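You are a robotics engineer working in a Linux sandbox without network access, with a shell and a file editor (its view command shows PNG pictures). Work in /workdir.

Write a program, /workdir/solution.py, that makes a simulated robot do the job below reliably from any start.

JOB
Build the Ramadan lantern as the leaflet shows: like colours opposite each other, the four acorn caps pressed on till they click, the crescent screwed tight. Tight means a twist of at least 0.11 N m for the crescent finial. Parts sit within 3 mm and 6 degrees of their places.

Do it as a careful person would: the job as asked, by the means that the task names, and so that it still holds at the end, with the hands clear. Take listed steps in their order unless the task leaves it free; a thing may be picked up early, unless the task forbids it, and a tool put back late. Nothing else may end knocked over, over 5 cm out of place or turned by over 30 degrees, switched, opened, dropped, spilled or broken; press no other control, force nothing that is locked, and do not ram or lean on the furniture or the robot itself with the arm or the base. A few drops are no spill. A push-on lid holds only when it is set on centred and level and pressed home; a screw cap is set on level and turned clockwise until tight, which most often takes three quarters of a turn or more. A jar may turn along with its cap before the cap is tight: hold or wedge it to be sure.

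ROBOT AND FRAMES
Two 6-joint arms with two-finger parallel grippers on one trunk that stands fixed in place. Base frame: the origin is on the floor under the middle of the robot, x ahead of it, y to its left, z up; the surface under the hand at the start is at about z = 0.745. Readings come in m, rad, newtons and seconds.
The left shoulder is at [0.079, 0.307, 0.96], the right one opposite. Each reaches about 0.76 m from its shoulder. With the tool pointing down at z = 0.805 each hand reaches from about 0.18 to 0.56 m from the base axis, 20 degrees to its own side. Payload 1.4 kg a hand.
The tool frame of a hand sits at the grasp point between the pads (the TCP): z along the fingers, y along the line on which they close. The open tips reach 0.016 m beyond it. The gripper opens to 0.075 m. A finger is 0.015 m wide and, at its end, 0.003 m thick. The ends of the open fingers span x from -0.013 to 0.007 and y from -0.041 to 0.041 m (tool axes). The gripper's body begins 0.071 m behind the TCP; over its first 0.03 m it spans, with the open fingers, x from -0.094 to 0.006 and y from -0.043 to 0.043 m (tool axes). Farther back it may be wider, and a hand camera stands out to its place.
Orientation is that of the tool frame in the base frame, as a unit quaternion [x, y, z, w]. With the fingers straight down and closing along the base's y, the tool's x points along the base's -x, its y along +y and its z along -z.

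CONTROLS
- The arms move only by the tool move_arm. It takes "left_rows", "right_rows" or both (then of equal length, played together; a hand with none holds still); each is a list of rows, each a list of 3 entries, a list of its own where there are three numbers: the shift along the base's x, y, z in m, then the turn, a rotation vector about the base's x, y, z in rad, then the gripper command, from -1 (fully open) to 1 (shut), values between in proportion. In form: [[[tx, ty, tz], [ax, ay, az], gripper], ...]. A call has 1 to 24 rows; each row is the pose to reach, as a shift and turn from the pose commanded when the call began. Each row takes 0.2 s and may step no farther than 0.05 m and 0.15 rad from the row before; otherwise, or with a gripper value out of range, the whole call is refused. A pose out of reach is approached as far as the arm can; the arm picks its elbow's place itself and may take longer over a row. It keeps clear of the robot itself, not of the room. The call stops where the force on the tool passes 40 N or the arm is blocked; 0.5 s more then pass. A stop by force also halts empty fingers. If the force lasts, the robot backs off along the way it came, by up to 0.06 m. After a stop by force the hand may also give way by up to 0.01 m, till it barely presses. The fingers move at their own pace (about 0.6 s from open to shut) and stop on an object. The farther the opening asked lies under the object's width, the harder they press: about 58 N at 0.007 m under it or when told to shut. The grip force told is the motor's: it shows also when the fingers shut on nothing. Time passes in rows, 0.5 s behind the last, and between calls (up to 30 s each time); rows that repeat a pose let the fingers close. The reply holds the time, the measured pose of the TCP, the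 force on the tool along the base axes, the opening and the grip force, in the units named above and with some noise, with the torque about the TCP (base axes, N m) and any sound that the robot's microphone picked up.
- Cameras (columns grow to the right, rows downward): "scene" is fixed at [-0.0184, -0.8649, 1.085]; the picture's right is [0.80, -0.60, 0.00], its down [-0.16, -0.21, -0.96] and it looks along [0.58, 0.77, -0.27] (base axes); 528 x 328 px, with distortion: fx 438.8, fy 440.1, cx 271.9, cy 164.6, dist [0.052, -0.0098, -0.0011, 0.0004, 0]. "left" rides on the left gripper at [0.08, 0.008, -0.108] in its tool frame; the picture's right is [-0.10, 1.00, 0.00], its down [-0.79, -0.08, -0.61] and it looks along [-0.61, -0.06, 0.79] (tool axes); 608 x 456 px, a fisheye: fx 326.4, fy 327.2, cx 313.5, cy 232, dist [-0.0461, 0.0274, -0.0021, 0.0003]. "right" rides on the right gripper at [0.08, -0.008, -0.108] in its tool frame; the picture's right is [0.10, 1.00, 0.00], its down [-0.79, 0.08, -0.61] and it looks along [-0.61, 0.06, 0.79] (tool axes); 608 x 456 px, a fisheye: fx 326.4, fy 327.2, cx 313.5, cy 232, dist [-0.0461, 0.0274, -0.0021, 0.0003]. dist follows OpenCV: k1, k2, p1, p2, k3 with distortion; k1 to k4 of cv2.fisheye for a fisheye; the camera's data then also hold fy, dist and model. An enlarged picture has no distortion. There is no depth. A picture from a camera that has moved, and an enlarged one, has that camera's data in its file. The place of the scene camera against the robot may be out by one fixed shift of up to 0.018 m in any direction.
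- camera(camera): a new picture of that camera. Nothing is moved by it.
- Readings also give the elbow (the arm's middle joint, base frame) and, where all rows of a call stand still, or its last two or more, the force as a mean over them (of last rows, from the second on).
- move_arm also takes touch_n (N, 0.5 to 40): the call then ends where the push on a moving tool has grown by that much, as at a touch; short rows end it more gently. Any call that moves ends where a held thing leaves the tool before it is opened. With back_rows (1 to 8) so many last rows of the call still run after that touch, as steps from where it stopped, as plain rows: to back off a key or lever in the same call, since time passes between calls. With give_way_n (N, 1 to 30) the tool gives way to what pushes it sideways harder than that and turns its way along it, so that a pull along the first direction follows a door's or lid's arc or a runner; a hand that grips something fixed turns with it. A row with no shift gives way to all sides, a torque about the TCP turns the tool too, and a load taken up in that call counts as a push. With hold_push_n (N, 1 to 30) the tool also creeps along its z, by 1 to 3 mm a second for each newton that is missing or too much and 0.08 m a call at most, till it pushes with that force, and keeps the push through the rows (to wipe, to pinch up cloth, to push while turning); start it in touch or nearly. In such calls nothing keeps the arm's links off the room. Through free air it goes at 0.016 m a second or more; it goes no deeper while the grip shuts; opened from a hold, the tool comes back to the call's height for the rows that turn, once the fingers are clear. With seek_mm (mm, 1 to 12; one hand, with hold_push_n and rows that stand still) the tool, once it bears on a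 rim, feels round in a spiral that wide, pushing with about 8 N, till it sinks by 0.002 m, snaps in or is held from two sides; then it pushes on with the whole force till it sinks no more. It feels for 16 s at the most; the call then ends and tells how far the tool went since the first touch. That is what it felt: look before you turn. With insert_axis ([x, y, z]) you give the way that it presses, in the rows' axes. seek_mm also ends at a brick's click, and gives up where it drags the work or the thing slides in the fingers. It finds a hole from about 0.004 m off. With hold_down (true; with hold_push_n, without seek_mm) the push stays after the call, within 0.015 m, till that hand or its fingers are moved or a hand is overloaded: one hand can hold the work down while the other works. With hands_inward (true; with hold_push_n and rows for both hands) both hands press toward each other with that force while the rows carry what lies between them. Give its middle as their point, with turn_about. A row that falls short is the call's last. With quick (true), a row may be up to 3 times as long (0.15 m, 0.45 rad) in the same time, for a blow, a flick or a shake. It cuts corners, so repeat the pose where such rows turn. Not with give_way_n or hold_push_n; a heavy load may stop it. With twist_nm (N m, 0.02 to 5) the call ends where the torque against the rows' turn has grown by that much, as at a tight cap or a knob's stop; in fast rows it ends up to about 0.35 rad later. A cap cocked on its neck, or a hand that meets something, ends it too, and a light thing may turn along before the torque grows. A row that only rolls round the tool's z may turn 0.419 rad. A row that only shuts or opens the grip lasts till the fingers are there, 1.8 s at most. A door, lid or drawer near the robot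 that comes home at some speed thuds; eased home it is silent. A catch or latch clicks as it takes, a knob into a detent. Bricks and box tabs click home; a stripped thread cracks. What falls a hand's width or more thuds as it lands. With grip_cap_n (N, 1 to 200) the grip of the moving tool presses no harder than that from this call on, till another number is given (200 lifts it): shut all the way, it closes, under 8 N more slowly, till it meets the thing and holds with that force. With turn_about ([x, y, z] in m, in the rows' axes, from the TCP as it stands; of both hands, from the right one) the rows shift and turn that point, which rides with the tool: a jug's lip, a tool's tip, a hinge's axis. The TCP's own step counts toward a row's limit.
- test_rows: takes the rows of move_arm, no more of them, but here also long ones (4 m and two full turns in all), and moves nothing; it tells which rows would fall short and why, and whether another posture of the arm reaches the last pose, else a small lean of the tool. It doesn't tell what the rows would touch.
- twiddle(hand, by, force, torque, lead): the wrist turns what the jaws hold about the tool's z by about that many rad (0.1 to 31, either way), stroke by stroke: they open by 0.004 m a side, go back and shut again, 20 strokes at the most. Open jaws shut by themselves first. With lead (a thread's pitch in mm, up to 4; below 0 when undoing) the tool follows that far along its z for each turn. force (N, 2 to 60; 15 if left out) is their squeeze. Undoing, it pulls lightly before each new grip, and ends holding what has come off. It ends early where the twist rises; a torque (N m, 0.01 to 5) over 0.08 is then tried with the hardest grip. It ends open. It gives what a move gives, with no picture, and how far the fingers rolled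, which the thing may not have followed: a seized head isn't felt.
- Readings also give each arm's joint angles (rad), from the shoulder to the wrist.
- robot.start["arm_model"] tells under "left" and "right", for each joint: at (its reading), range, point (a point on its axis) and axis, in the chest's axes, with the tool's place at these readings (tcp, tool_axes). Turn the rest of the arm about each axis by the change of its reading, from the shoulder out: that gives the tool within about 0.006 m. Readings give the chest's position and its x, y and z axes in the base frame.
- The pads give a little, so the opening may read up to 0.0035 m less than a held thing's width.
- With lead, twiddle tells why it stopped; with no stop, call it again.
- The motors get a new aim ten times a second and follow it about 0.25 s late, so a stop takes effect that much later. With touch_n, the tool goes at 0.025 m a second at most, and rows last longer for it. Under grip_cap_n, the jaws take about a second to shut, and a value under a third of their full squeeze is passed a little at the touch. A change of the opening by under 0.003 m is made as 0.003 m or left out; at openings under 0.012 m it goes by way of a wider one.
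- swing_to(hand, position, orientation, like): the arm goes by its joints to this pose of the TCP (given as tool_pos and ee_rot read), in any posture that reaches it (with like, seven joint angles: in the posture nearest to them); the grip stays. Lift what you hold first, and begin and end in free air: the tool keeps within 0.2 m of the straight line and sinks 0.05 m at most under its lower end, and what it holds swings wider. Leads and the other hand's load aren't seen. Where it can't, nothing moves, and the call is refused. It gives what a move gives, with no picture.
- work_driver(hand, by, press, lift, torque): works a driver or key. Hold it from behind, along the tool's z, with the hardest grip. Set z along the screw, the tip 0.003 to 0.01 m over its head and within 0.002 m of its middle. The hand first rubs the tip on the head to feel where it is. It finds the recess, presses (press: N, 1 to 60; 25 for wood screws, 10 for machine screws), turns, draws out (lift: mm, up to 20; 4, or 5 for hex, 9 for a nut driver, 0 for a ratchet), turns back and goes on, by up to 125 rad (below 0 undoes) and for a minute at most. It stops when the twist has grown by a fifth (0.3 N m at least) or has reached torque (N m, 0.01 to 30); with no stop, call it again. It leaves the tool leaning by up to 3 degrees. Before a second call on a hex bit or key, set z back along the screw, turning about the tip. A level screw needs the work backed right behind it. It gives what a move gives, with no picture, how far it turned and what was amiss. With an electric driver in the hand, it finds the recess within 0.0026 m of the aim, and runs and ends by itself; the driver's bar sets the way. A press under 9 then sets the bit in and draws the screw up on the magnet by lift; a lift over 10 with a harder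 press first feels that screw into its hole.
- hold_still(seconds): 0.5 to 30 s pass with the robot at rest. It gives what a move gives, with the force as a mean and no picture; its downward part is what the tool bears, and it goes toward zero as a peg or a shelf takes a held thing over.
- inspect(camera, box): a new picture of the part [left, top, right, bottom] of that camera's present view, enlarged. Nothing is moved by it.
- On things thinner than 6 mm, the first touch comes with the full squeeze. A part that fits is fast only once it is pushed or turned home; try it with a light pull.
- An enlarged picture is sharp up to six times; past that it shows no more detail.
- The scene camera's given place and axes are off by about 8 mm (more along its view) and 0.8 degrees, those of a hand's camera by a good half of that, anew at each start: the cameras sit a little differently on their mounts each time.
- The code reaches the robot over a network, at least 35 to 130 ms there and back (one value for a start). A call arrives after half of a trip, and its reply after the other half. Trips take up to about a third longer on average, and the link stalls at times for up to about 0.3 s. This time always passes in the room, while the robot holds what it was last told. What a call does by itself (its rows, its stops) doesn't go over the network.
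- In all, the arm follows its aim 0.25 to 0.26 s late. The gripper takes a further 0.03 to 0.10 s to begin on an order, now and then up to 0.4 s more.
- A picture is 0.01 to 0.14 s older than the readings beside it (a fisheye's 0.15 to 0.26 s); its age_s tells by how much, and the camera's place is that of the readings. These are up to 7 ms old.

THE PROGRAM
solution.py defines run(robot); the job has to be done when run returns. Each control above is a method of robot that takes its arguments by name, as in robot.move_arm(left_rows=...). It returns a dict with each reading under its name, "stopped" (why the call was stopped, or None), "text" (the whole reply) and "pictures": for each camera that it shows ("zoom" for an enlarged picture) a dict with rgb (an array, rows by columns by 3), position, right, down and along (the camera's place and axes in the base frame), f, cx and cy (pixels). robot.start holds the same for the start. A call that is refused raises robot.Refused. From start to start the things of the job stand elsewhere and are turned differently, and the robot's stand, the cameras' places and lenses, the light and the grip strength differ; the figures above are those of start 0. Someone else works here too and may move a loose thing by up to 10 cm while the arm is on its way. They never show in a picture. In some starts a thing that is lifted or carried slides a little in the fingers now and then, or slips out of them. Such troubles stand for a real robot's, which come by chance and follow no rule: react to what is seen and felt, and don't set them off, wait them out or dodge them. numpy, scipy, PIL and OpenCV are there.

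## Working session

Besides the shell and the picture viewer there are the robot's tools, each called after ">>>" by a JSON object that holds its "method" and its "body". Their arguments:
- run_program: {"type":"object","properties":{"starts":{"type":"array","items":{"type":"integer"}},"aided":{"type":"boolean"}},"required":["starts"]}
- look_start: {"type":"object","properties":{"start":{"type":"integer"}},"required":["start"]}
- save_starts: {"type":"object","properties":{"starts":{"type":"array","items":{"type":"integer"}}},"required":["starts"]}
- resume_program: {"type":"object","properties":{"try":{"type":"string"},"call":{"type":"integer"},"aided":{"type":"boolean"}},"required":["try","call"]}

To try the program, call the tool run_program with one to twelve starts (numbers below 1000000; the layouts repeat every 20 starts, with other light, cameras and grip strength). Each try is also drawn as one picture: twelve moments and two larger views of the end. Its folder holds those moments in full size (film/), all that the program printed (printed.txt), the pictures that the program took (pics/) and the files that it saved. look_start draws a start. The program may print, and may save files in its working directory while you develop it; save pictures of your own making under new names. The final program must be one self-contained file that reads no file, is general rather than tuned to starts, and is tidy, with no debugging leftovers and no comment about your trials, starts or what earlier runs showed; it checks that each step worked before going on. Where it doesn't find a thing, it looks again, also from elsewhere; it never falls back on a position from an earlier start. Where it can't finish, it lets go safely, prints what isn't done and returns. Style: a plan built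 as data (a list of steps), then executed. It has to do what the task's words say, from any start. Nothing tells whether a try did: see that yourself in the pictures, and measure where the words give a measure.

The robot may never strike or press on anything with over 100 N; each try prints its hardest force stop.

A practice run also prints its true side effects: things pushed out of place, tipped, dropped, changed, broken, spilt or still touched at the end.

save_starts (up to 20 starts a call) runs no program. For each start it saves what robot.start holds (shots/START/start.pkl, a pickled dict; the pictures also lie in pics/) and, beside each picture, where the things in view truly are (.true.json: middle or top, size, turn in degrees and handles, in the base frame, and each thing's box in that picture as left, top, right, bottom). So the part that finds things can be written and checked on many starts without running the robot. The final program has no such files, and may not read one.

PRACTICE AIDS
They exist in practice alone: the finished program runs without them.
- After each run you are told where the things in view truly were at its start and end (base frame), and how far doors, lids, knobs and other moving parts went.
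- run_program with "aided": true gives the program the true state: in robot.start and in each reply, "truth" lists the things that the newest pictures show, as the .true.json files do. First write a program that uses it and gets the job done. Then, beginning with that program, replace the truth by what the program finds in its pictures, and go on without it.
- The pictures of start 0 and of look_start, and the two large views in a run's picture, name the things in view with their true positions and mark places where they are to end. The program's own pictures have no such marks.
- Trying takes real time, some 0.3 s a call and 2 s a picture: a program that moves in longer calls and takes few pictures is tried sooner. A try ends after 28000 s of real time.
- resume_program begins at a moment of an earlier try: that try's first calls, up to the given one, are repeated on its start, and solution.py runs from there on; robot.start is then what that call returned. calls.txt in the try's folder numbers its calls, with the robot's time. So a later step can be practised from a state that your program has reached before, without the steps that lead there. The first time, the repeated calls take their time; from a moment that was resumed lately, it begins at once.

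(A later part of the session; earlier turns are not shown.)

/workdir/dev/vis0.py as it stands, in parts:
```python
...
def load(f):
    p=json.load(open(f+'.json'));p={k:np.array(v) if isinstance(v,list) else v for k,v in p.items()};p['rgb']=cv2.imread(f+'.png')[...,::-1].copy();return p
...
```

View /workdir/runs/035_start53/film.png

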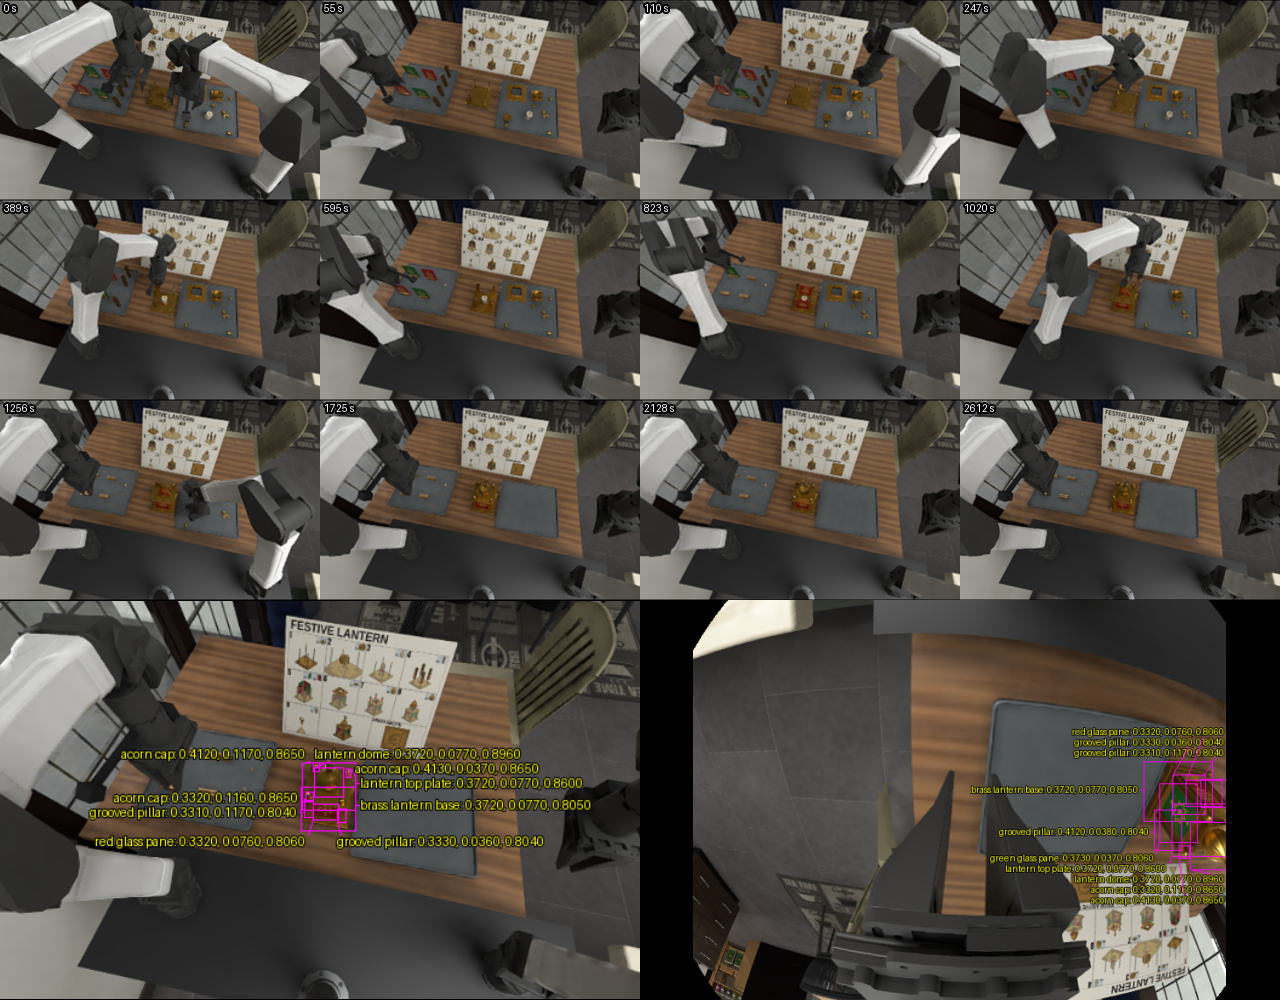

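```bash
cd /workdir && ls runs/035_start53/pics | tail -8; ls runs/035_start53/pics | wc -l; cat dev/mont.py; rm -f /tmp/m.png; python3 dev/mont.py 4 0.6 $(for d in runs/035_start*; do ls $d/pics/*.png | tail -1; done)
```

```text
950_zoom.json
950_zoom.png
962_zoom.json
962_zoom.png
974_zoom.json
974_zoom.png
987_zoom.json
987_zoom.png
504
import sys,glob
from PIL import Image, ImageDraw
def mont(files,out,cols=2,scale=1.0,label=True):
    ims=[Image.open(x).convert('RGB') for x in files]
    ims=[m.resize((int(m.width*scale),int(m.height*scale)),Image.LANCZOS) for m in ims]
    w=max(m.width for m in ims);h=max(m.height for m in ims)
    W=Image.new('RGB',(w*cols,h*((len(ims)+cols-1)//cols)))
    for i,m in enumerate(ims):
        if label: ImageDraw.Draw(m).text((3,3),files[i].split('/')[-1][:-4],fill=(255,255,0))
        W.paste(m,((i%cols)*w,(i//cols)*h))
    W.save(out)
if __name__=='__main__':
    mont(sys.argv[3:],'/tmp/m.png',int(sys.argv[1]),float(sys.argv[2]))
```

View /tmp/m.png

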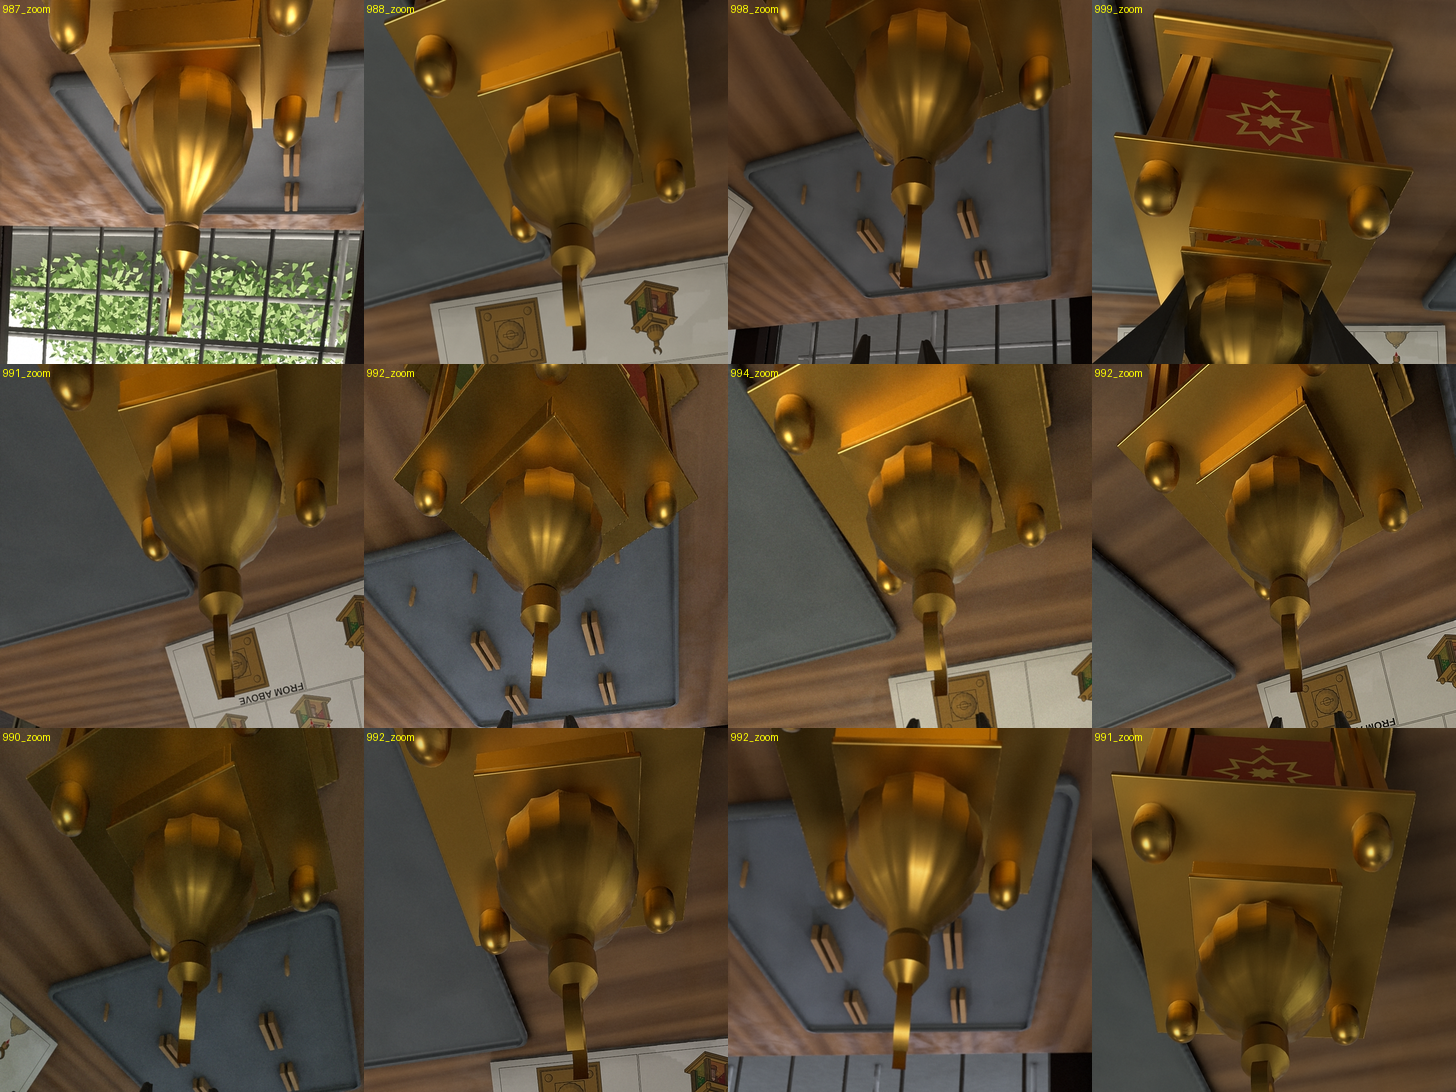

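```bash
cd /workdir && rm -f /tmp/m.png; python3 dev/mont.py 4 0.6 $(for d in runs/035_start*; do echo $d/pics/$(ls $d/pics | grep png | sort -n | tail -1); done)
```

```text
(no output)
```

View /tmp/m.png

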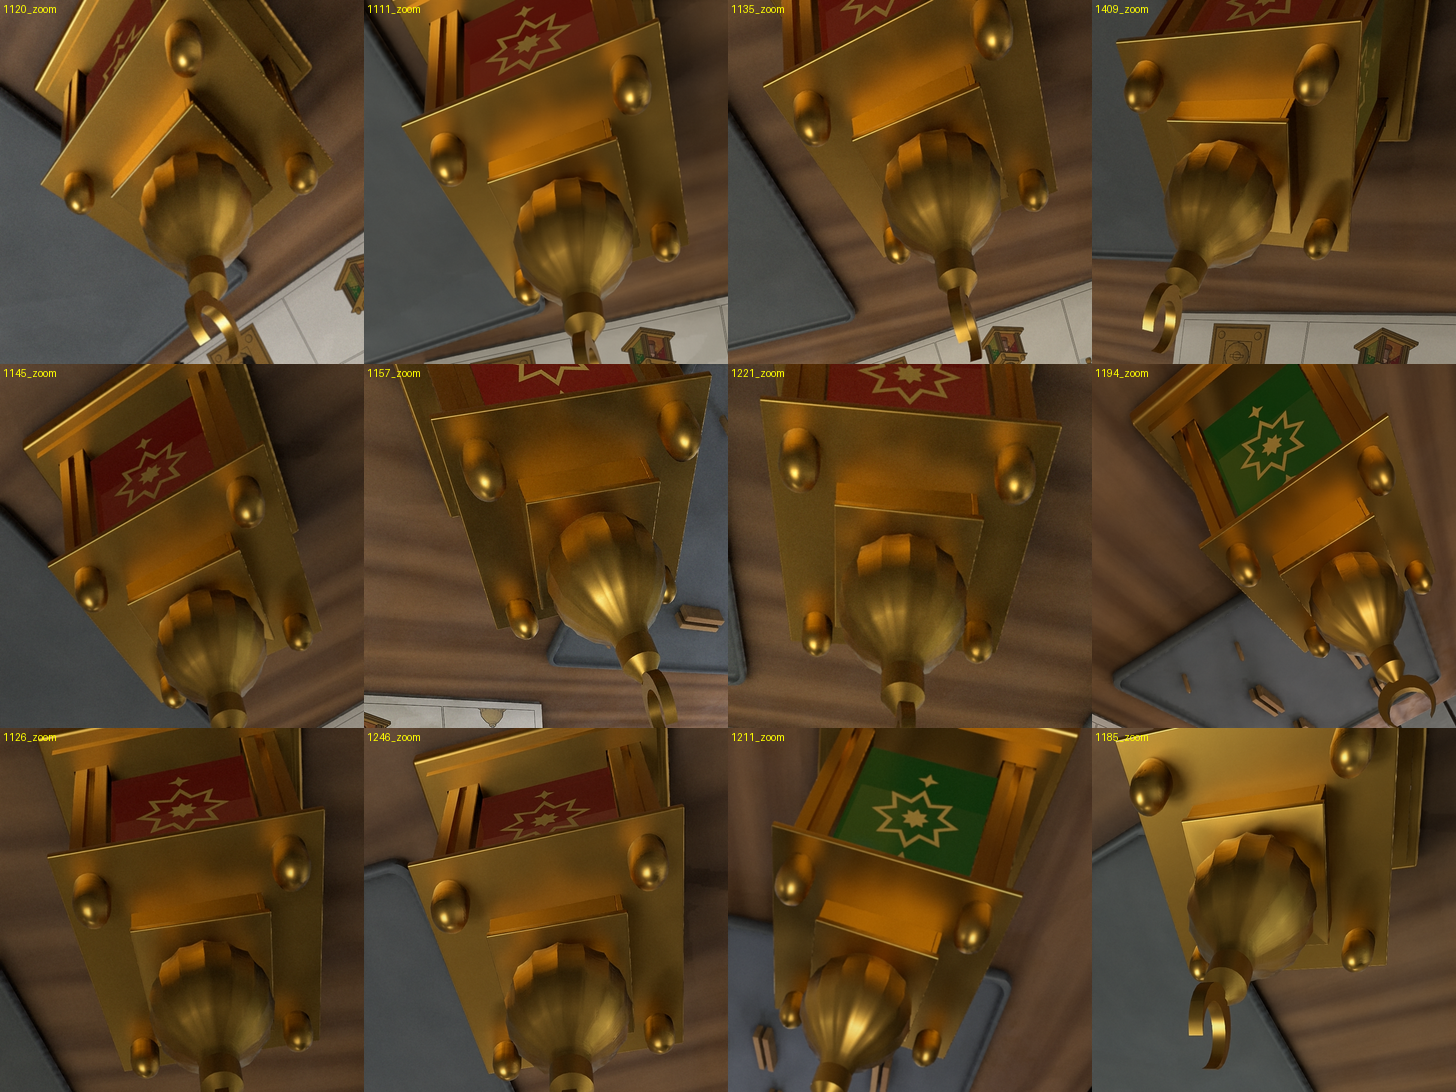

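```bash
cd /workdir && rm -f /tmp/m.png; python3 dev/mont.py 3 0.75 $(for k in 2 3; do for s in 53 60 65; do d=runs/035_start$s; echo $d/pics/$(ls $d/pics | grep png | sort -n | tail -$k | head -1); done; done); cp /tmp/m.png /tmp/m1.png; cat runs/035_start56/printed.txt; grep -n "def twist" -A22 src/40_arm.py
```

```text
While trying to draw the base within reach: the left arm was stopped: stopped in row 21 (left hand): the held thing left the tool; the commanded pose is now the measured one
While trying to draw the base within reach: the lantern is not where it was
While trying to press acorn cap 2 onto its rod: the fingers missed the acorn cap
While trying to press acorn cap 3 onto its rod: the fingers missed the acorn cap
While trying to press acorn cap 4 onto its rod: the fingers missed the acorn cap
The lantern is built.
151:    def twist(self, poses, torque):
152-        """Turns through the poses, a row each. Returns whether the torque against the turn has grown by that much."""
153-        postures = self.model.joints(poses)
154-        lead = strain_for(postures, self.push, np.zeros(3))
155-        lead += 0.7 * np.abs(FRICTION_BAND) * np.tanh(np.diff(postures, axis=0, prepend=postures[:1]) / 0.001)
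156-        self.goal = postures[-1]
157-        stop = self.play(postures + lead - self.lag, twist_nm=torque)
158-        if stop and "twist" not in stop and "torque" not in stop:
159-            raise Trouble(f"the {self.name} arm was stopped: {stop}")
160-        return bool(stop)
161-
162-    def relax(self):
163-        """Takes all push off the tool, where it stands."""
164-        self.goal, self.push = self.joints, NO_PUSH
165-        self.play(np.linspace(self.command, self.joints, int(np.abs(self.joints - self.command).max() / 0.03) + 2)[1:])
166-
167-    def set_gap(self, gap, rows=1):
168-        self.gap = float(np.clip(gap, 0, FULL_GAP))
169-        self.play([self.command] * rows)
170-
171-    def look(self, points=None):
172-        """A picture; given world points, an enlarged one of the part of the view that holds them."""
173-        if points is None:
```

View /tmp/m1.png

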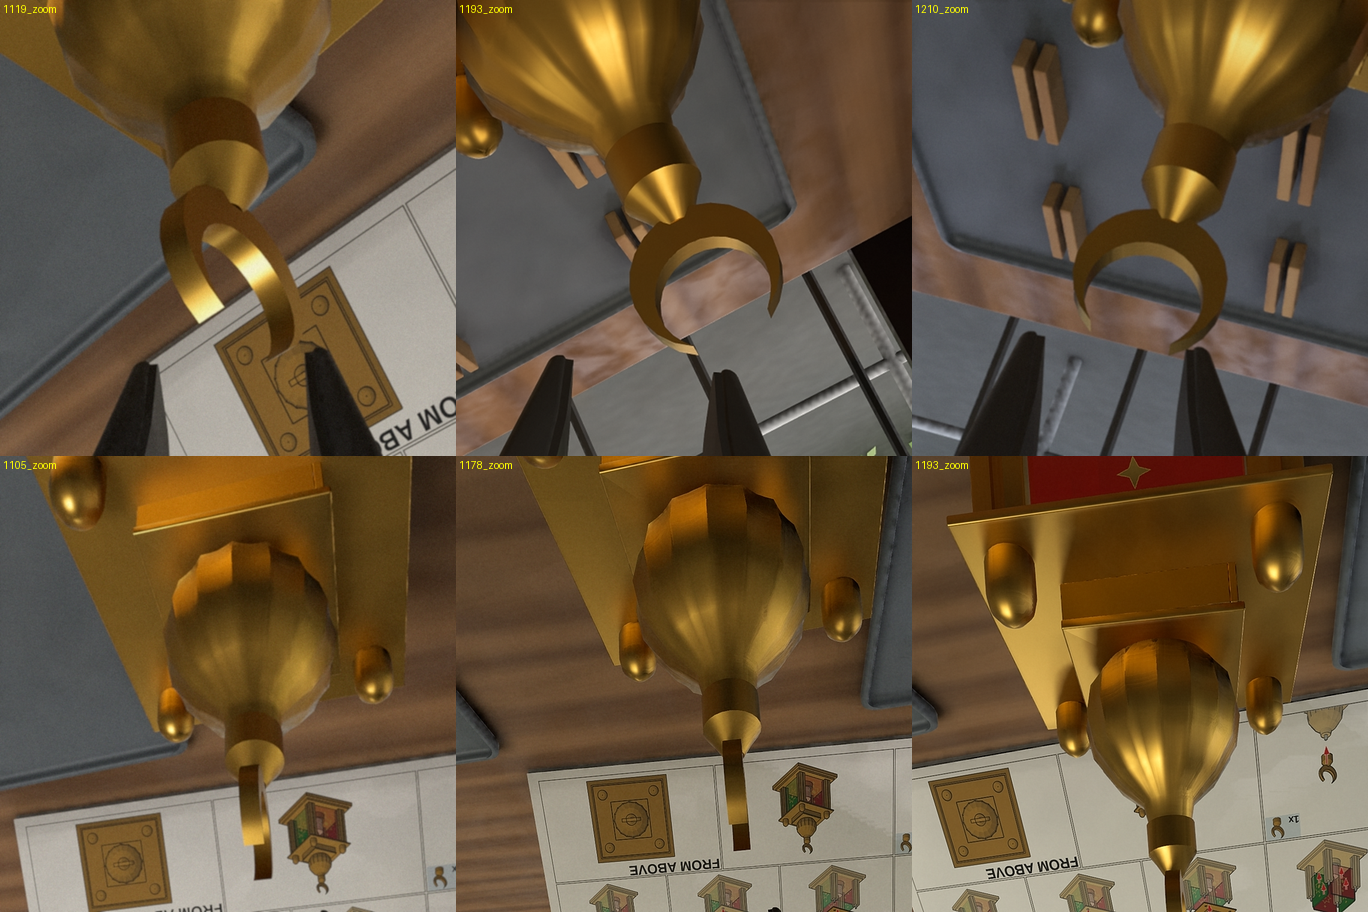

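```bash
cd /workdir && cat > /tmp/inner.py <<'E'
import sys,glob,json,os,cv2,numpy as np
ends={53:(.372,.077),54:(.348,.026),55:(.351,.025),56:(.365,.031),57:(.358,.034),58:(.367,-.011),59:(.367,.067),60:(.349,-.018),61:(.351,.024),62:(.394,.073),65:(.388,-.01),71:(.366,.088)}
out=[]
for s,(x,y) in ends.items():
    d=f'runs/035_start{s}/pics'
    best=(0,None)
    for f in sorted(glob.glob(d+'/*_zoom.png'),key=lambda f:int(os.path.basename(f).split('_')[0])):
        j=json.load(open(f[:-4]+'.json'))
        j=j.get('camera',j) if isinstance(j.get('camera'),dict) else j
        v=np.array([x,y,.82])-j['position']; z=v@j['along']
        if z<=0: continue
        u=j['cx']+j['f']*(v@j['right'])/z; w=j['cy']+j['f']*(v@j['down'])/z
        if not(100<u<508 and 60<w<548): continue
        h=cv2.cvtColor(cv2.resize(cv2.imread(f),(152,152)),cv2.COLOR_BGR2HSV).astype(int)
        red=(((h[...,0]<6)|(h[...,0]>170))&(h[...,1]>140)&(h[...,2]>50)).sum()
        green=((h[...,0]>45)&(h[...,0]<85)&(h[...,1]>110)&(h[...,2]>30)).sum()
        sc=min(red,green)*(-np.array(j['along'])[2]>0.6)
        if sc>best[0]: best=(sc,f)
    out.append(best[1])
print(*out)
E
F=$(python3 /tmp/inner.py); echo $F; rm -f /tmp/m.png; python3 dev/mont.py 4 0.6 $F
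```

```text
runs/035_start53/pics/413_zoom.png runs/035_start54/pics/425_zoom.png runs/035_start55/pics/423_zoom.png runs/035_start56/pics/483_zoom.png runs/035_start57/pics/671_zoom.png runs/035_start58/pics/436_zoom.png runs/035_start59/pics/758_zoom.png runs/035_start60/pics/702_zoom.png runs/035_start61/pics/629_zoom.png runs/035_start62/pics/584_zoom.png runs/035_start65/pics/491_zoom.png runs/035_start71/pics/439_zoom.png
```

View /tmp/m.png

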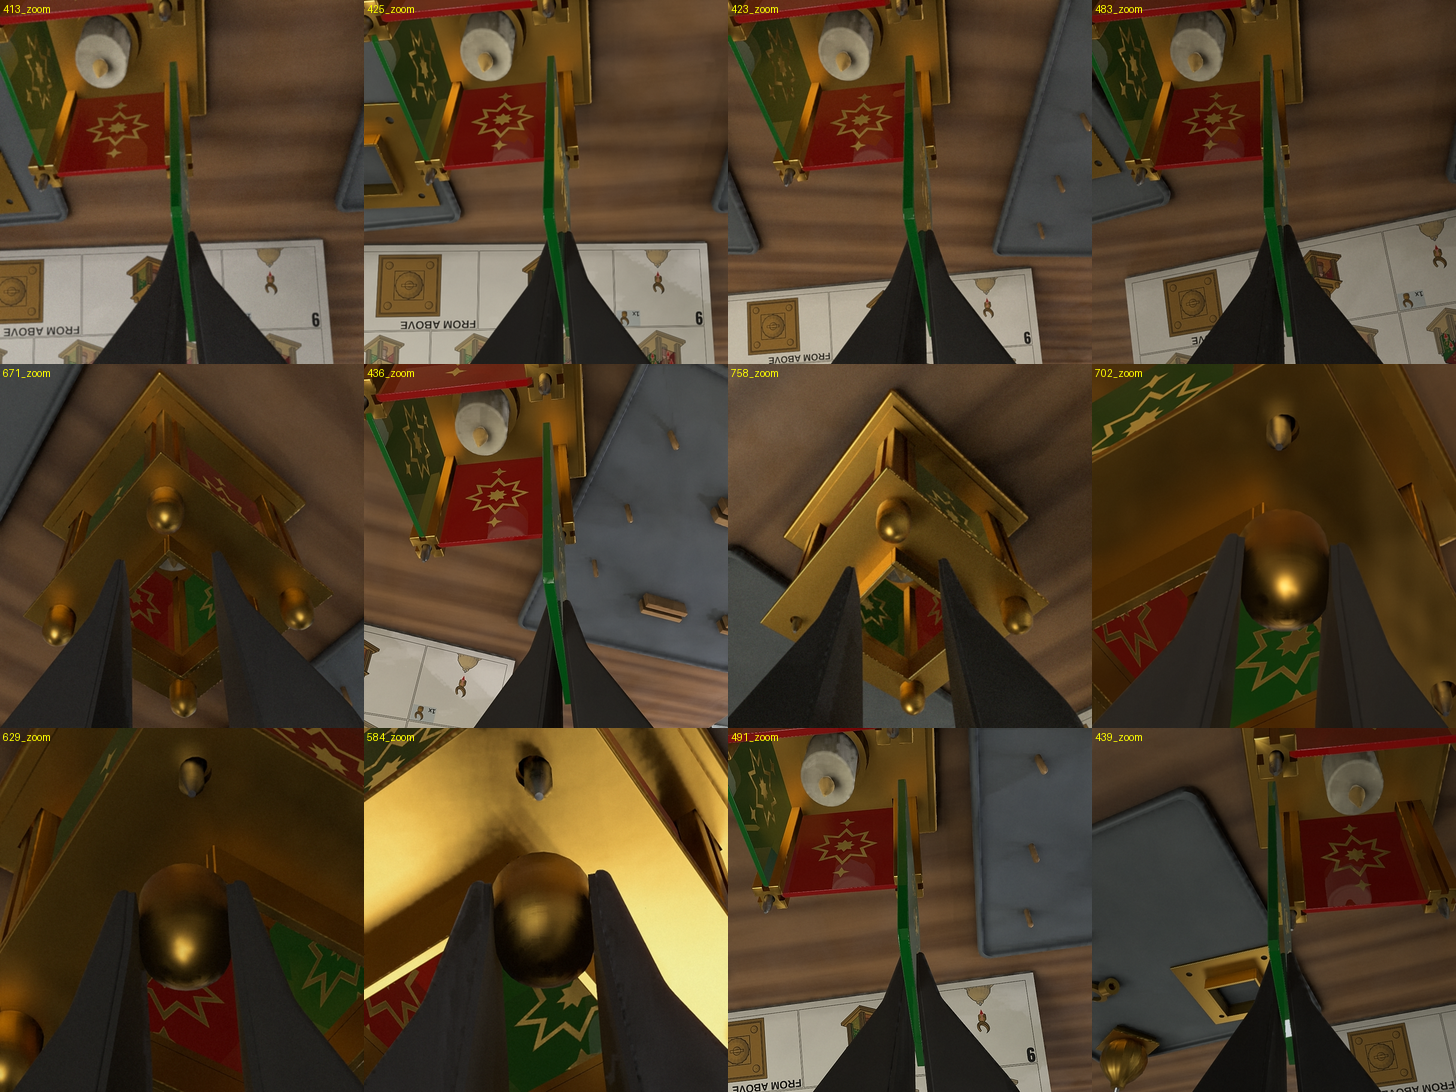

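```bash
cd /workdir && sed -e 's/sc=min(red,green)\*/white=((h[40:110,40:110,1]<45)\&(h[40:110,40:110,2]>110)).sum(); sc=min(red,green,white)*(int(os.path.basename(f).split("_")[0])<540)*/' -e 's/for s,(x,y) in ends.items():/for s,(x,y) in [(k,ends[k]) for k in (57,59,61,62)]:/' /tmp/inner.py > /tmp/inner2.py; F=$(python3 /tmp/inner2.py); echo $F; rm -f /tmp/m.png; python3 dev/mont.py 4 0.6 $F; cp /tmp/m.png /tmp/m1.png; ls runs/035_start56/pics | grep png | sort -n | awk -F_ '$1>560 && $1<1000' | tr '\n' ' ' | sed 's/.png//g'; grep -n "missed" -B22 -A6 src/80_hands.py | sed -n 1,90p
```

```text
None None runs/035_start61/pics/402_zoom.png None
563_zoom 565_zoom 566_zoom 568_zoom 569_zoom 578_zoom 579_zoom 581_zoom 584_zoom 591_zoom 593_zoom 594_zoom 596_zoom 597_zoom 604_zoom 605_zoom 607_zoom 620_zoom 622_zoom 631_right 633_right 635_right 637_right 639_right 641_right 643_right 646_right 648_right 650_right 653_left 656_left 658_left 660_left 662_left 664_left 666_left 668_left 670_left 672_left 674_zoom 677_zoom 679_zoom 696_zoom 698_zoom 705_zoom 715_zoom 717_zoom 723_zoom 725_zoom 726_zoom 728_zoom 729_zoom 738_zoom 739_zoom 742_zoom 756_zoom 758_zoom 770_right 772_right 774_right 776_right 778_right 780_right 782_right 784_right 786_right 788_right 791_left 793_left 795_left 797_left 799_left 802_left 804_left 806_left 808_left 810_left 812_zoom 815_zoom 817_zoom 823_zoom 825_zoom 826_zoom 829_zoom 830_zoom 840_zoom 841_zoom 843_zoom 846_zoom 851_zoom 853_zoom 854_zoom 856_zoom 857_zoom 865_zoom 866_zoom 868_zoom 882_zoom 884_zoom 896_right 898_right 900_right 902_right 904_right 906_right 908_right 910_right 912_right 914_right 917_left 919_left 921_left 923_left 925_left 927_left 929_left 931_left 934_left 936_left 938_zoom 941_zoom 943_zoom 951_zoom 953_zoom 954_zoom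 956_zoom 957_zoom 964_zoom 965_zoom 968_zoom 982_zoom 984_zoom 991_zoom 993_zoom 994_zoom 998_zoom 999_zoom 94-        fit = likeliest(picture, kind.shape, thing.pose, roots, self.bodies(without=[thing]), kind.colour)
95-        if fit.quality < GOOD_FIT:
96-            raise Lost(f"the {kind.name} has moved")
97-        tool = fit.pose @ inverse(thing.pose) @ take.tool
98-        thing.pose = fit.pose
99-        if self.reach_down(arm, tool, 16 * MM, 12 * MM) > 2.5 * MM:
100-            tool = self.sidestep(arm, tool, take.grip.fingers, self.obstacles(arm, [thing]))
101-        self.shut(arm, take.grip, kind)
102-        return tool
103-
104-    def sidestep(self, arm, tool, fingers, obstacles):
105-        """Gets a finger off an edge on which it may stand, pushing the part along if need be. Returns the tool's new pose."""
106-        level = tool @ turn(Y, np.arctan2(-tool[2, 0], -tool[2, 2]))
107-        poses = level @ SIDESTEPS @ inverse(level) @ tool
108-        tool = max(poses[arm.model.room(poses) > 0], key=lambda pose: min(obstacles.clearance(fingers, pose), 3 * MM), default=tool)
109-        arm.glide(tool, 2 * MM)
110-        return tool
111-
112-    def pick(self, thing, fit, take):
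113-        """Takes up a thing that has just been examined."""
114-        arm, kind = take.arm, thing.kind
115-        tool = self.grasp(thing, 2 * fit.covariance, take)
116:        missed = difference(inverse(arm.tool) @ tool, np.eye(4))
117-        arm.way_out = tool[2, 3] + self.lift_for(thing)
118-        self.loose.remove(thing)
119:        arm.held = Thing(kind, nudged(np.eye(4), missed * [1, 0, 1, 0, 1, 0]) @ inverse(take.grip.pose))
120-        arm.origin, arm.weight, arm.weight_at = thing.pose, kind.weight, arm.held.middle
121-        self.withdraw(arm)
122-        if not take.grip.rough:
123-            self.check_hold(arm)
124-
125-    def clasp(self, hold, kind, height):
--
137-    def unclasp(self, arm):
138-        arm.relax()
139-        arm.set_gap(arm.grip.opening)
140-        self.withdraw(arm)
141-
142-    def reach_down(self, arm, tool, height, leeway):
143-        """Brings the open fingers straight down to a pose, having settled at that height over it. Returns how far over it they stay."""
144-        arm.way_out = arm.aim[2, 3]
145-        arm.settle(shift(z=height) @ tool, 1.8 * MM)
146-        for _ in range(3):
147-            arm.glide(tool, 4 * MM)
148-            off = difference(arm.tool, tool)[:3]
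149-            if np.linalg.norm(off) < 1.8 * MM:
150-                break
151-        if off[2] > leeway or np.linalg.norm(off[:2]) > 5 * MM + 0.5 * off[2].clip(0):
152-            raise Lost("something is in the fingers' way")
153-        return off[2]
154-
155-    def shut(self, arm, grip, kind):
156-        arm.grip = grip
157-        arm.set_gap(0, 2)
158-        if not grip.closed_on(arm.width):
159:            raise Lost(f"the fingers missed the {kind.name}")
160-
161-    def withdraw(self, arm):
162-        """Lifts the hand straight out from among the things."""
163-        if arm.way_out is not None:
164-            arm.glide(shift(z=arm.way_out - arm.aim[2, 3]) @ arm.aim, 7 * MM, 1)
165-        arm.way_out = NoneTraceback (most recent call last):
  File "/workdir/dev/mont.py", line 13, in <module>
    mont(sys.argv[3:],'/tmp/m.png',int(sys.argv[1]),float(sys.argv[2]))
    ~~~~^^^^^^^^^^^^^^^^^^^^^^^^^^^^^^^^^^^^^^^^^^^^^^^^^^^^^^^^^^^^^^^
  File "/workdir/dev/mont.py", line 4, in mont
    ims=[Image.open(x).convert('RGB') for x in files]
         ~~~~~~~~~~^^^
    fp = builtins.open(filename, "rb")
FileNotFoundError: [Errno 2] No such file or directory: 'None'
cp: cannot stat '/tmp/m.png': No such file or directory
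```

View /tmp/m1.png

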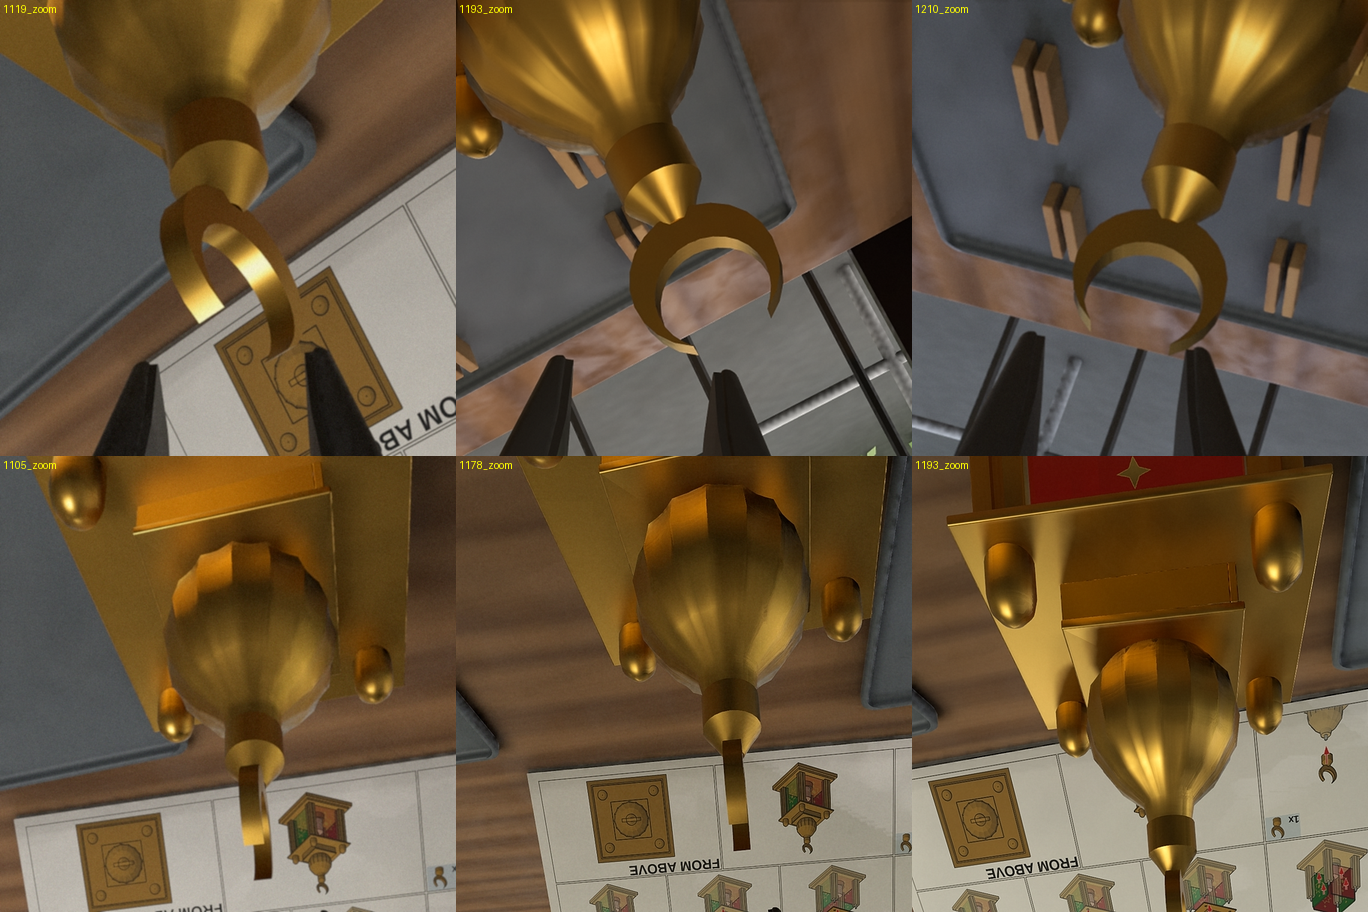

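```bash
cd /workdir && cat > /tmp/inner3.py <<'E'
import glob,os,cv2,numpy as np,json
ends={57:(.358,.034),59:(.367,.067),61:(.351,.024),62:(.394,.073)}
out=[]
for s,(x,y) in ends.items():
    c=[]
    for f in glob.glob(f'runs/035_start{s}/pics/*_zoom.png'):
        n=int(os.path.basename(f).split('_')[0])
        if not 380<n<540: continue
        j=json.load(open(f[:-4]+'.json'))
        v=np.array([x,y,.81])-j['position']; z=v@j['along']
        u=j['cx']+j['f']*(v@j['right'])/z; w=j['cy']+j['f']*(v@j['down'])/z
        if z<=0 or not(30<u<578 and 30<w<578): continue
        h=cv2.cvtColor(cv2.resize(cv2.imread(f),(152,152)),cv2.COLOR_BGR2HSV).astype(int)
        red=(((h[...,0]<6)|(h[...,0]>170))&(h[...,1]>140)&(h[...,2]>50)).sum()
        green=((h[...,0]>45)&(h[...,0]<85)&(h[...,1]>110)&(h[...,2]>30)).sum()
        c.append((min(red,green),f))
    out.append([f for _,f in sorted(c)[-2:]])
print(*[o[k] for k in (0,1) for o in out])
E
F=$(python3 /tmp/inner3.py); echo $F; P=runs/035_start56/pics; rm -f /tmp/m.png /tmp/m1.png; python3 dev/mont.py 4 0.6 $F $P/607_zoom.png $P/620_zoom.png $P/622_zoom.png $P/674_zoom.png && cp /tmp/m.png /tmp/m1.png; sed -n '/^56[0-9] /,/^60[0-9] /p' runs/035_start56/calls.txt | awk '{printf "%s:%s ",$1,$4}'; grep -n "def closed_on" -B14 -A6 src/57_kinds.py; grep -n "PRESSING_GRIPS\|SIDE_GRIPS" src/57_kinds.py; sed -n 125,136p src/80_hands.py
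```

```text
runs/035_start57/pics/424_zoom.png runs/035_start59/pics/508_zoom.png runs/035_start61/pics/433_zoom.png runs/035_start62/pics/470_zoom.png runs/035_start57/pics/417_zoom.png runs/035_start59/pics/500_zoom.png runs/035_start61/pics/525_zoom.png runs/035_start62/pics/474_zoom.png
560:move_arm 561:move_arm 562:move_arm 563:move_arm 564:inspect 565:move_arm 566:inspect 567:move_arm 568:move_arm 569:move_arm 570:move_arm 571:move_arm 572:move_arm 573:move_arm 574:move_arm 575:camera 576:move_arm 577:camera 578:move_arm 579:camera 580:move_arm 581:camera 582:move_arm 583:camera 584:move_arm 585:camera 586:move_arm 587:camera 588:move_arm 589:move_arm 590:camera 591:move_arm 592:camera 593:move_arm 594:camera 595:move_arm 596:move_arm 597:camera 598:move_arm 599:camera 600:move_arm 2-
3-@dataclass(eq=False)
4-class Grip:
5-    """The tool's pose in a part's frame, with the part's width there and how far out on the pads it lies."""
6-    pose: np.ndarray
7-    width: float
8-    pad: float
9-    cost: float = 0.0
10-    rough: bool = False      # the part may swivel in it, so it only serves to move the part to a better place
11-
12-    @property
13-    def opening(self):
14-        return min(FULL_GAP, max(self.width + 13 * MM, 18 * MM))
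15-
16:    def closed_on(self, width):
17-        """Whether fingers that have shut to this width have the part between them."""
18-        least = self.width / 3 if self.rough else self.width - 3.5 * MM
19-        return max(least, EMPTY) < width < self.width + (8 if self.rough else 2.5) * MM
20-
21-    @cached_property
22-    def fingers(self):
124:PRESSING_GRIPS = grips((0, 0, 9), 14.9, 12, range(-10, 31, 10))
125:SIDE_GRIPS = grips((0, 0, 9), 14.9, 12, range(60, 131, 5), best=70)
127:           PRESSING_GRIPS + SIDE_GRIPS + grips((0, 0, 9), 14.9, 12, range(-130, -49, 10), best=-55, cost=0.5)
    def clasp(self, hold, kind, height):
        """Shuts the fingers on a piece of the lantern, coming down from that height. Returns the pose that the tool was to have."""
        arm, before = hold.arm, self.lantern
        hover = shift(z=height) @ hold.tool
        backs = np.array([0.1, 0] if hover[2, 2] > -0.7 else [0])   # from close by, a much tilted hand sees too little
        arm.gap = hold.grip.opening
        self.go_to_best(self.go, arm, arm.model.joints(shift(*np.outer(-hover[:2, 2], backs)) @ hover), backs)
        tool = self.sight_lantern(arm)[0] @ inverse(before) @ hold.tool
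        self.reach_down(arm, tool, height - 18 * MM, 3.5 * MM)
        self.shut(arm, hold.grip, kind)
        return tool
```

View /tmp/m1.png

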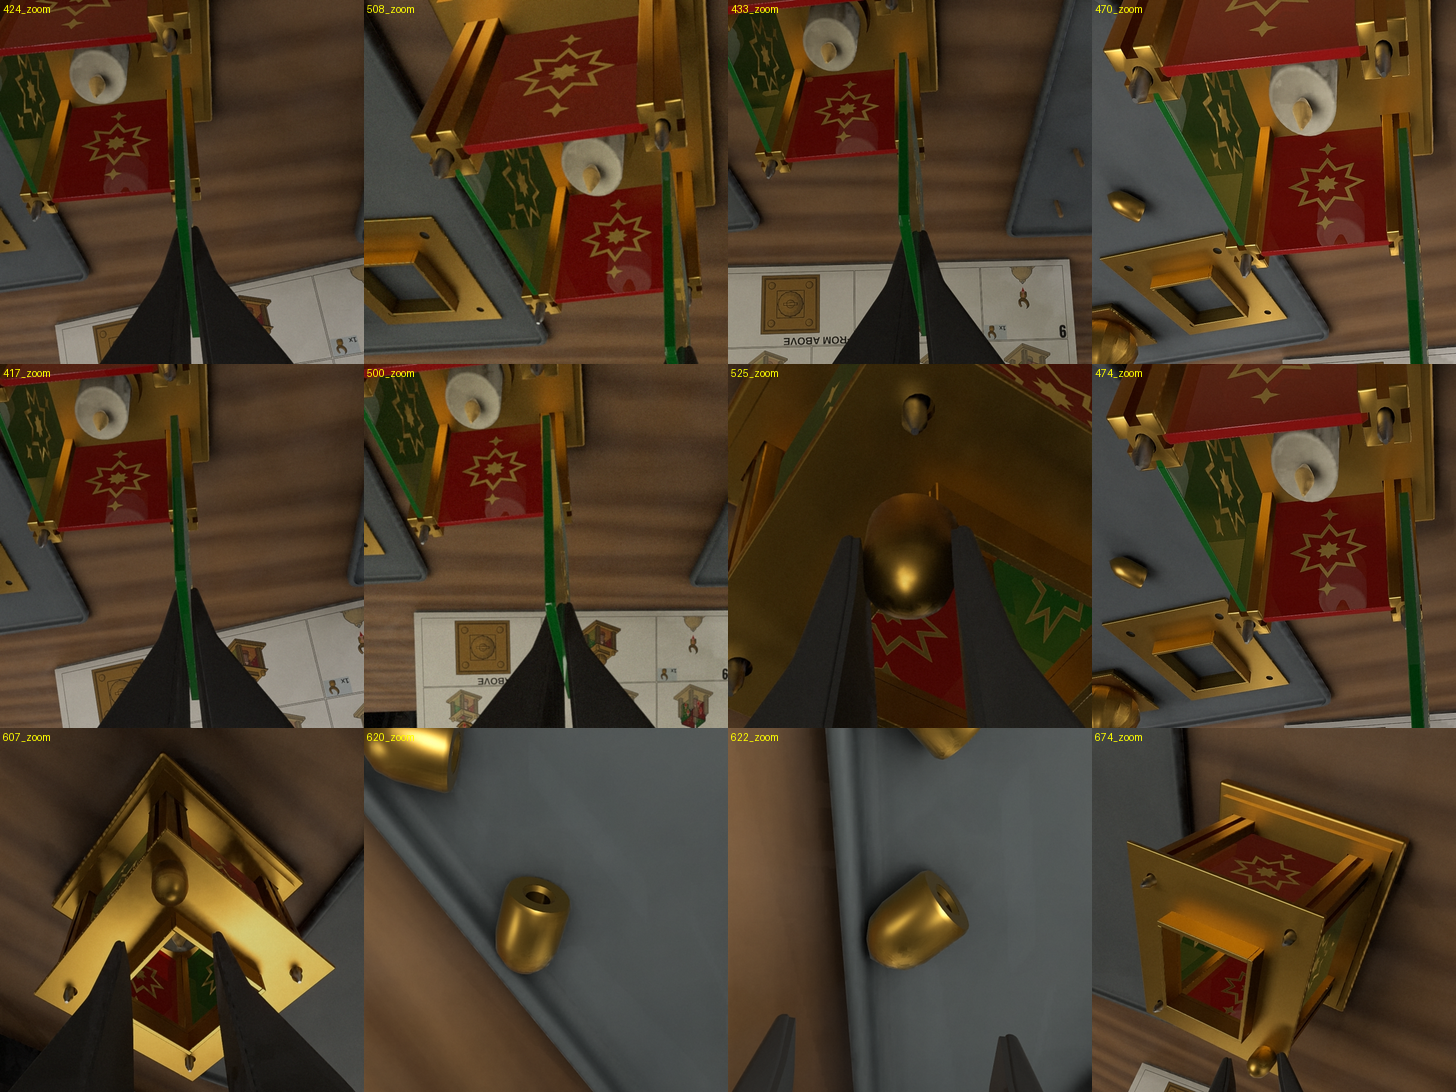

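```bash
cd /workdir && P=runs/035_start56/pics; for s in 57 59 62 71; do echo $s: $(ls runs/035_start$s/pics | grep png | grep -v zoom | sort -n | sed 's/_.*//' | tr '\n' ' '); done; rm -f /tmp/m.png /tmp/m1.png; python3 dev/mont.py 4 0.55 $P/622_zoom.png $P/696_zoom.png $P/698_zoom.png $P/705_zoom.png $P/756_zoom.png $P/758_zoom.png $P/815_zoom.png $P/817_zoom.png $P/882_zoom.png $P/884_zoom.png $P/941_zoom.png $P/943_zoom.png && cp /tmp/m.png /tmp/m1.png; sed -n 1,93p src/80_hands.py
```

```text
57: 000 000 000 006 008 011 013 015 018 021 024 026 029 031 034 036 040 043 045 074 077 081 085 745 747 749 751 753 755 758 760 763 766 768 770 772 774 776 778 780 782 784
59: 000 000 000 005 008 010 013 015 018 021 024 026 029 031 034 036 040 043 045 076 078 082 086 150 152 155 157 159 163 165 167 171 173 175 177 179 182 184 186
62: 000 000 000 005 008 011 013 015 018 021 024 026 029 031 034 036 040 043 045 075 077 080 082 130 133 135 137 139 142 144 146 148 151 154 156 159 161 163 166 169 171 686 688 690 692 694 696 698 701 704 706 709 711 713 715 717 719 721 723 725 727
71: 000 000 000 005 008 010 013 015 018 021 023 026 028 030 033 035 039 041 044 072 075 077 080 230 232 234 236 239 241 243 245 247 249 253 255 257 259 262 264 266 269
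# ---------------------------------------------------------------------------- handling parts

PICK_HEIGHT = 44 * MM
HOVER = 4 * MM
AWKWARD = 1.5            # the cost of a hold beyond which a rough one may be better
SLIDES = (8 * MM, 16 * MM, 24 * MM)
LIGHT_PUSH = -1.2 * UP
FEELERS = ((0, 0), (2, 0), (-2, 0), (0, 1.7), (0, -1.7), (4, 0), (-4, 0))
SIDESTEPS = shift(*np.array([[0, 4, -4, 0, 0], [0, 0, 0, 12, -12]]) * MM)
WIGGLE = np.array([turn(Z, k * np.pi / 4) @ shift(min(4, k, 16 - k) * MM) @ turn(Z, -k * np.pi / 4) for k in range(1, 17)])


class Handler(Bench):
    """Picks parts up, carries them and sets them down."""

    # choosing holds

    def holds(self, grips, poses, moves, without=(), among=None, slack=0.0):
        """The best hold for each arm and grip on a part in one of these poses."""
        found = []
        for arm in self.arms:
            obstacles = self.obstacles(arm, without)
            found += [best_hold(arm, grip, poses, moves, obstacles, slack, self.whim * self.random.random(len(poses)))
                      for grip in grips if among is None or any(hold.arm is arm and hold.grip is grip for hold in among)]
        return [hold for hold in found if hold]

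    def lift_for(self, thing):
        """How far a thing has to be lifted to be free."""
        if thing is not self.perched:
            return PICK_HEIGHT
        return max(PICK_HEIGHT, TABLE_Z + (ROD_TIP + 20) * MM - apply(thing.pose, thing.kind.shape.corners)[:, 2].min())

    def takes(self, thing, among=None, awkward=AWKWARD):
        """The holds by which a thing can be taken up.

        In an awkward place these may be rough ones; in a tight one, such as brush its neighbours or a tray's rim.
        """
        kind = thing.kind
        there = kind.alike(thing.pose), lifts(self.lift_for(thing))
        if among:
            return self.holds(kind.grips, *there, among=among)
        for without, slack in (((), 0.0), ((), 2.5 * MM), (self.table.rims, 2.5 * MM)):
            found = self.holds(kind.grips, *there, without, slack=slack)
            least = min((hold.cost for hold in found), default=np.inf)
            if least >= awkward and abs(thing.pose[2, 2]) < 0.5:
                rough = self.holds(kind.rough_grips, *there, without, slack=slack)
                found = [hold for hold in rough if hold.cost + hold.grip.cost < least] or found
            if found:
                return found
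        return []

    def free_spots(self, thing, arms):
        """Flat places with much room around them and within easy reach of the arms, best first."""
        places = np.mgrid[0.2:0.6:0.01, -0.55:0.55:0.01].reshape(2, -1).T
        radius = np.ptp(thing.kind.shape.corners, axis=0).max() / 2
        places = places[self.table.holds(places, radius + 0.04)]
        places = np.c_[places, self.table.floor(places)]
        flat = np.vstack([apply(pose, shape.skin) for shape, pose in self.fixtures])
        tall = np.vstack([apply(pose, shape.skin) for shape, pose in self.bodies(without=[thing])])
        edge, room = (cKDTree(points[:, :2]).query(places[:, :2])[0] - radius for points in (flat, tall))
        reach = np.max([np.linalg.norm(places[:, :2] - arm.model.stand[:2, 3], axis=1) for arm in arms], axis=0)
        merit = np.minimum(room, 0.09) + 0.3 * np.minimum(edge, 0.05) - 0.4 * np.abs(reach - 0.33)
        spots = []
        for index in sorted(np.flatnonzero((edge > 0.012) & (room > 0.02)), key=lambda index: -merit[index]):
            if len(spots) < 3 and all(np.linalg.norm(places[index] - spot) > 0.06 for spot in spots):
                spots.append(places[index])
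        return spots

    def plan_detour(self, thing, takes, gives):
        """The best way to set a thing down so that it can be taken for its goal, as (cost, take, put)."""
        kind, best, arm = thing.kind, NO_PAIR, min(takes, key=lambda hold: hold.cost).arm
        for spot in self.free_spots(thing, [arm] if any(give.arm is arm for give in gives) else self.arms):
            for pose in kind.ways_to_rest(spot):
                there = kind.grips, kind.alike(pose), lifts(PICK_HEIGHT), [thing]
                onward = best_pair(self.holds(*there, gives), gives)[0]
                if onward < best[0]:
                    cost, take, put = best_pair(takes, self.holds(*there, takes))
                    best = min(best, (cost + onward, take, put), key=lambda plan: plan[0])
            if best[1]:
                break
        return best

    # the hand's work

    def grasp(self, thing, doubt, take):
        """Shuts the fingers on a thing, whose pose has that covariance, after a second look from just above it.

        Returns the pose that the tool was to have.
        """
        arm, kind = take.arm, thing.kind
        self.go(arm, shift(z=PICK_HEIGHT) @ take.tool, take.grip.opening)
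        picture = arm.look(surroundings(kind.shape, thing.pose, 6 * MM))
        roots = np.linalg.cholesky(doubt + ARM_DRIFT), spread_about(shift(*thing.middle), thing.pose, (4, 4, 2), (3, 3, 6))
```

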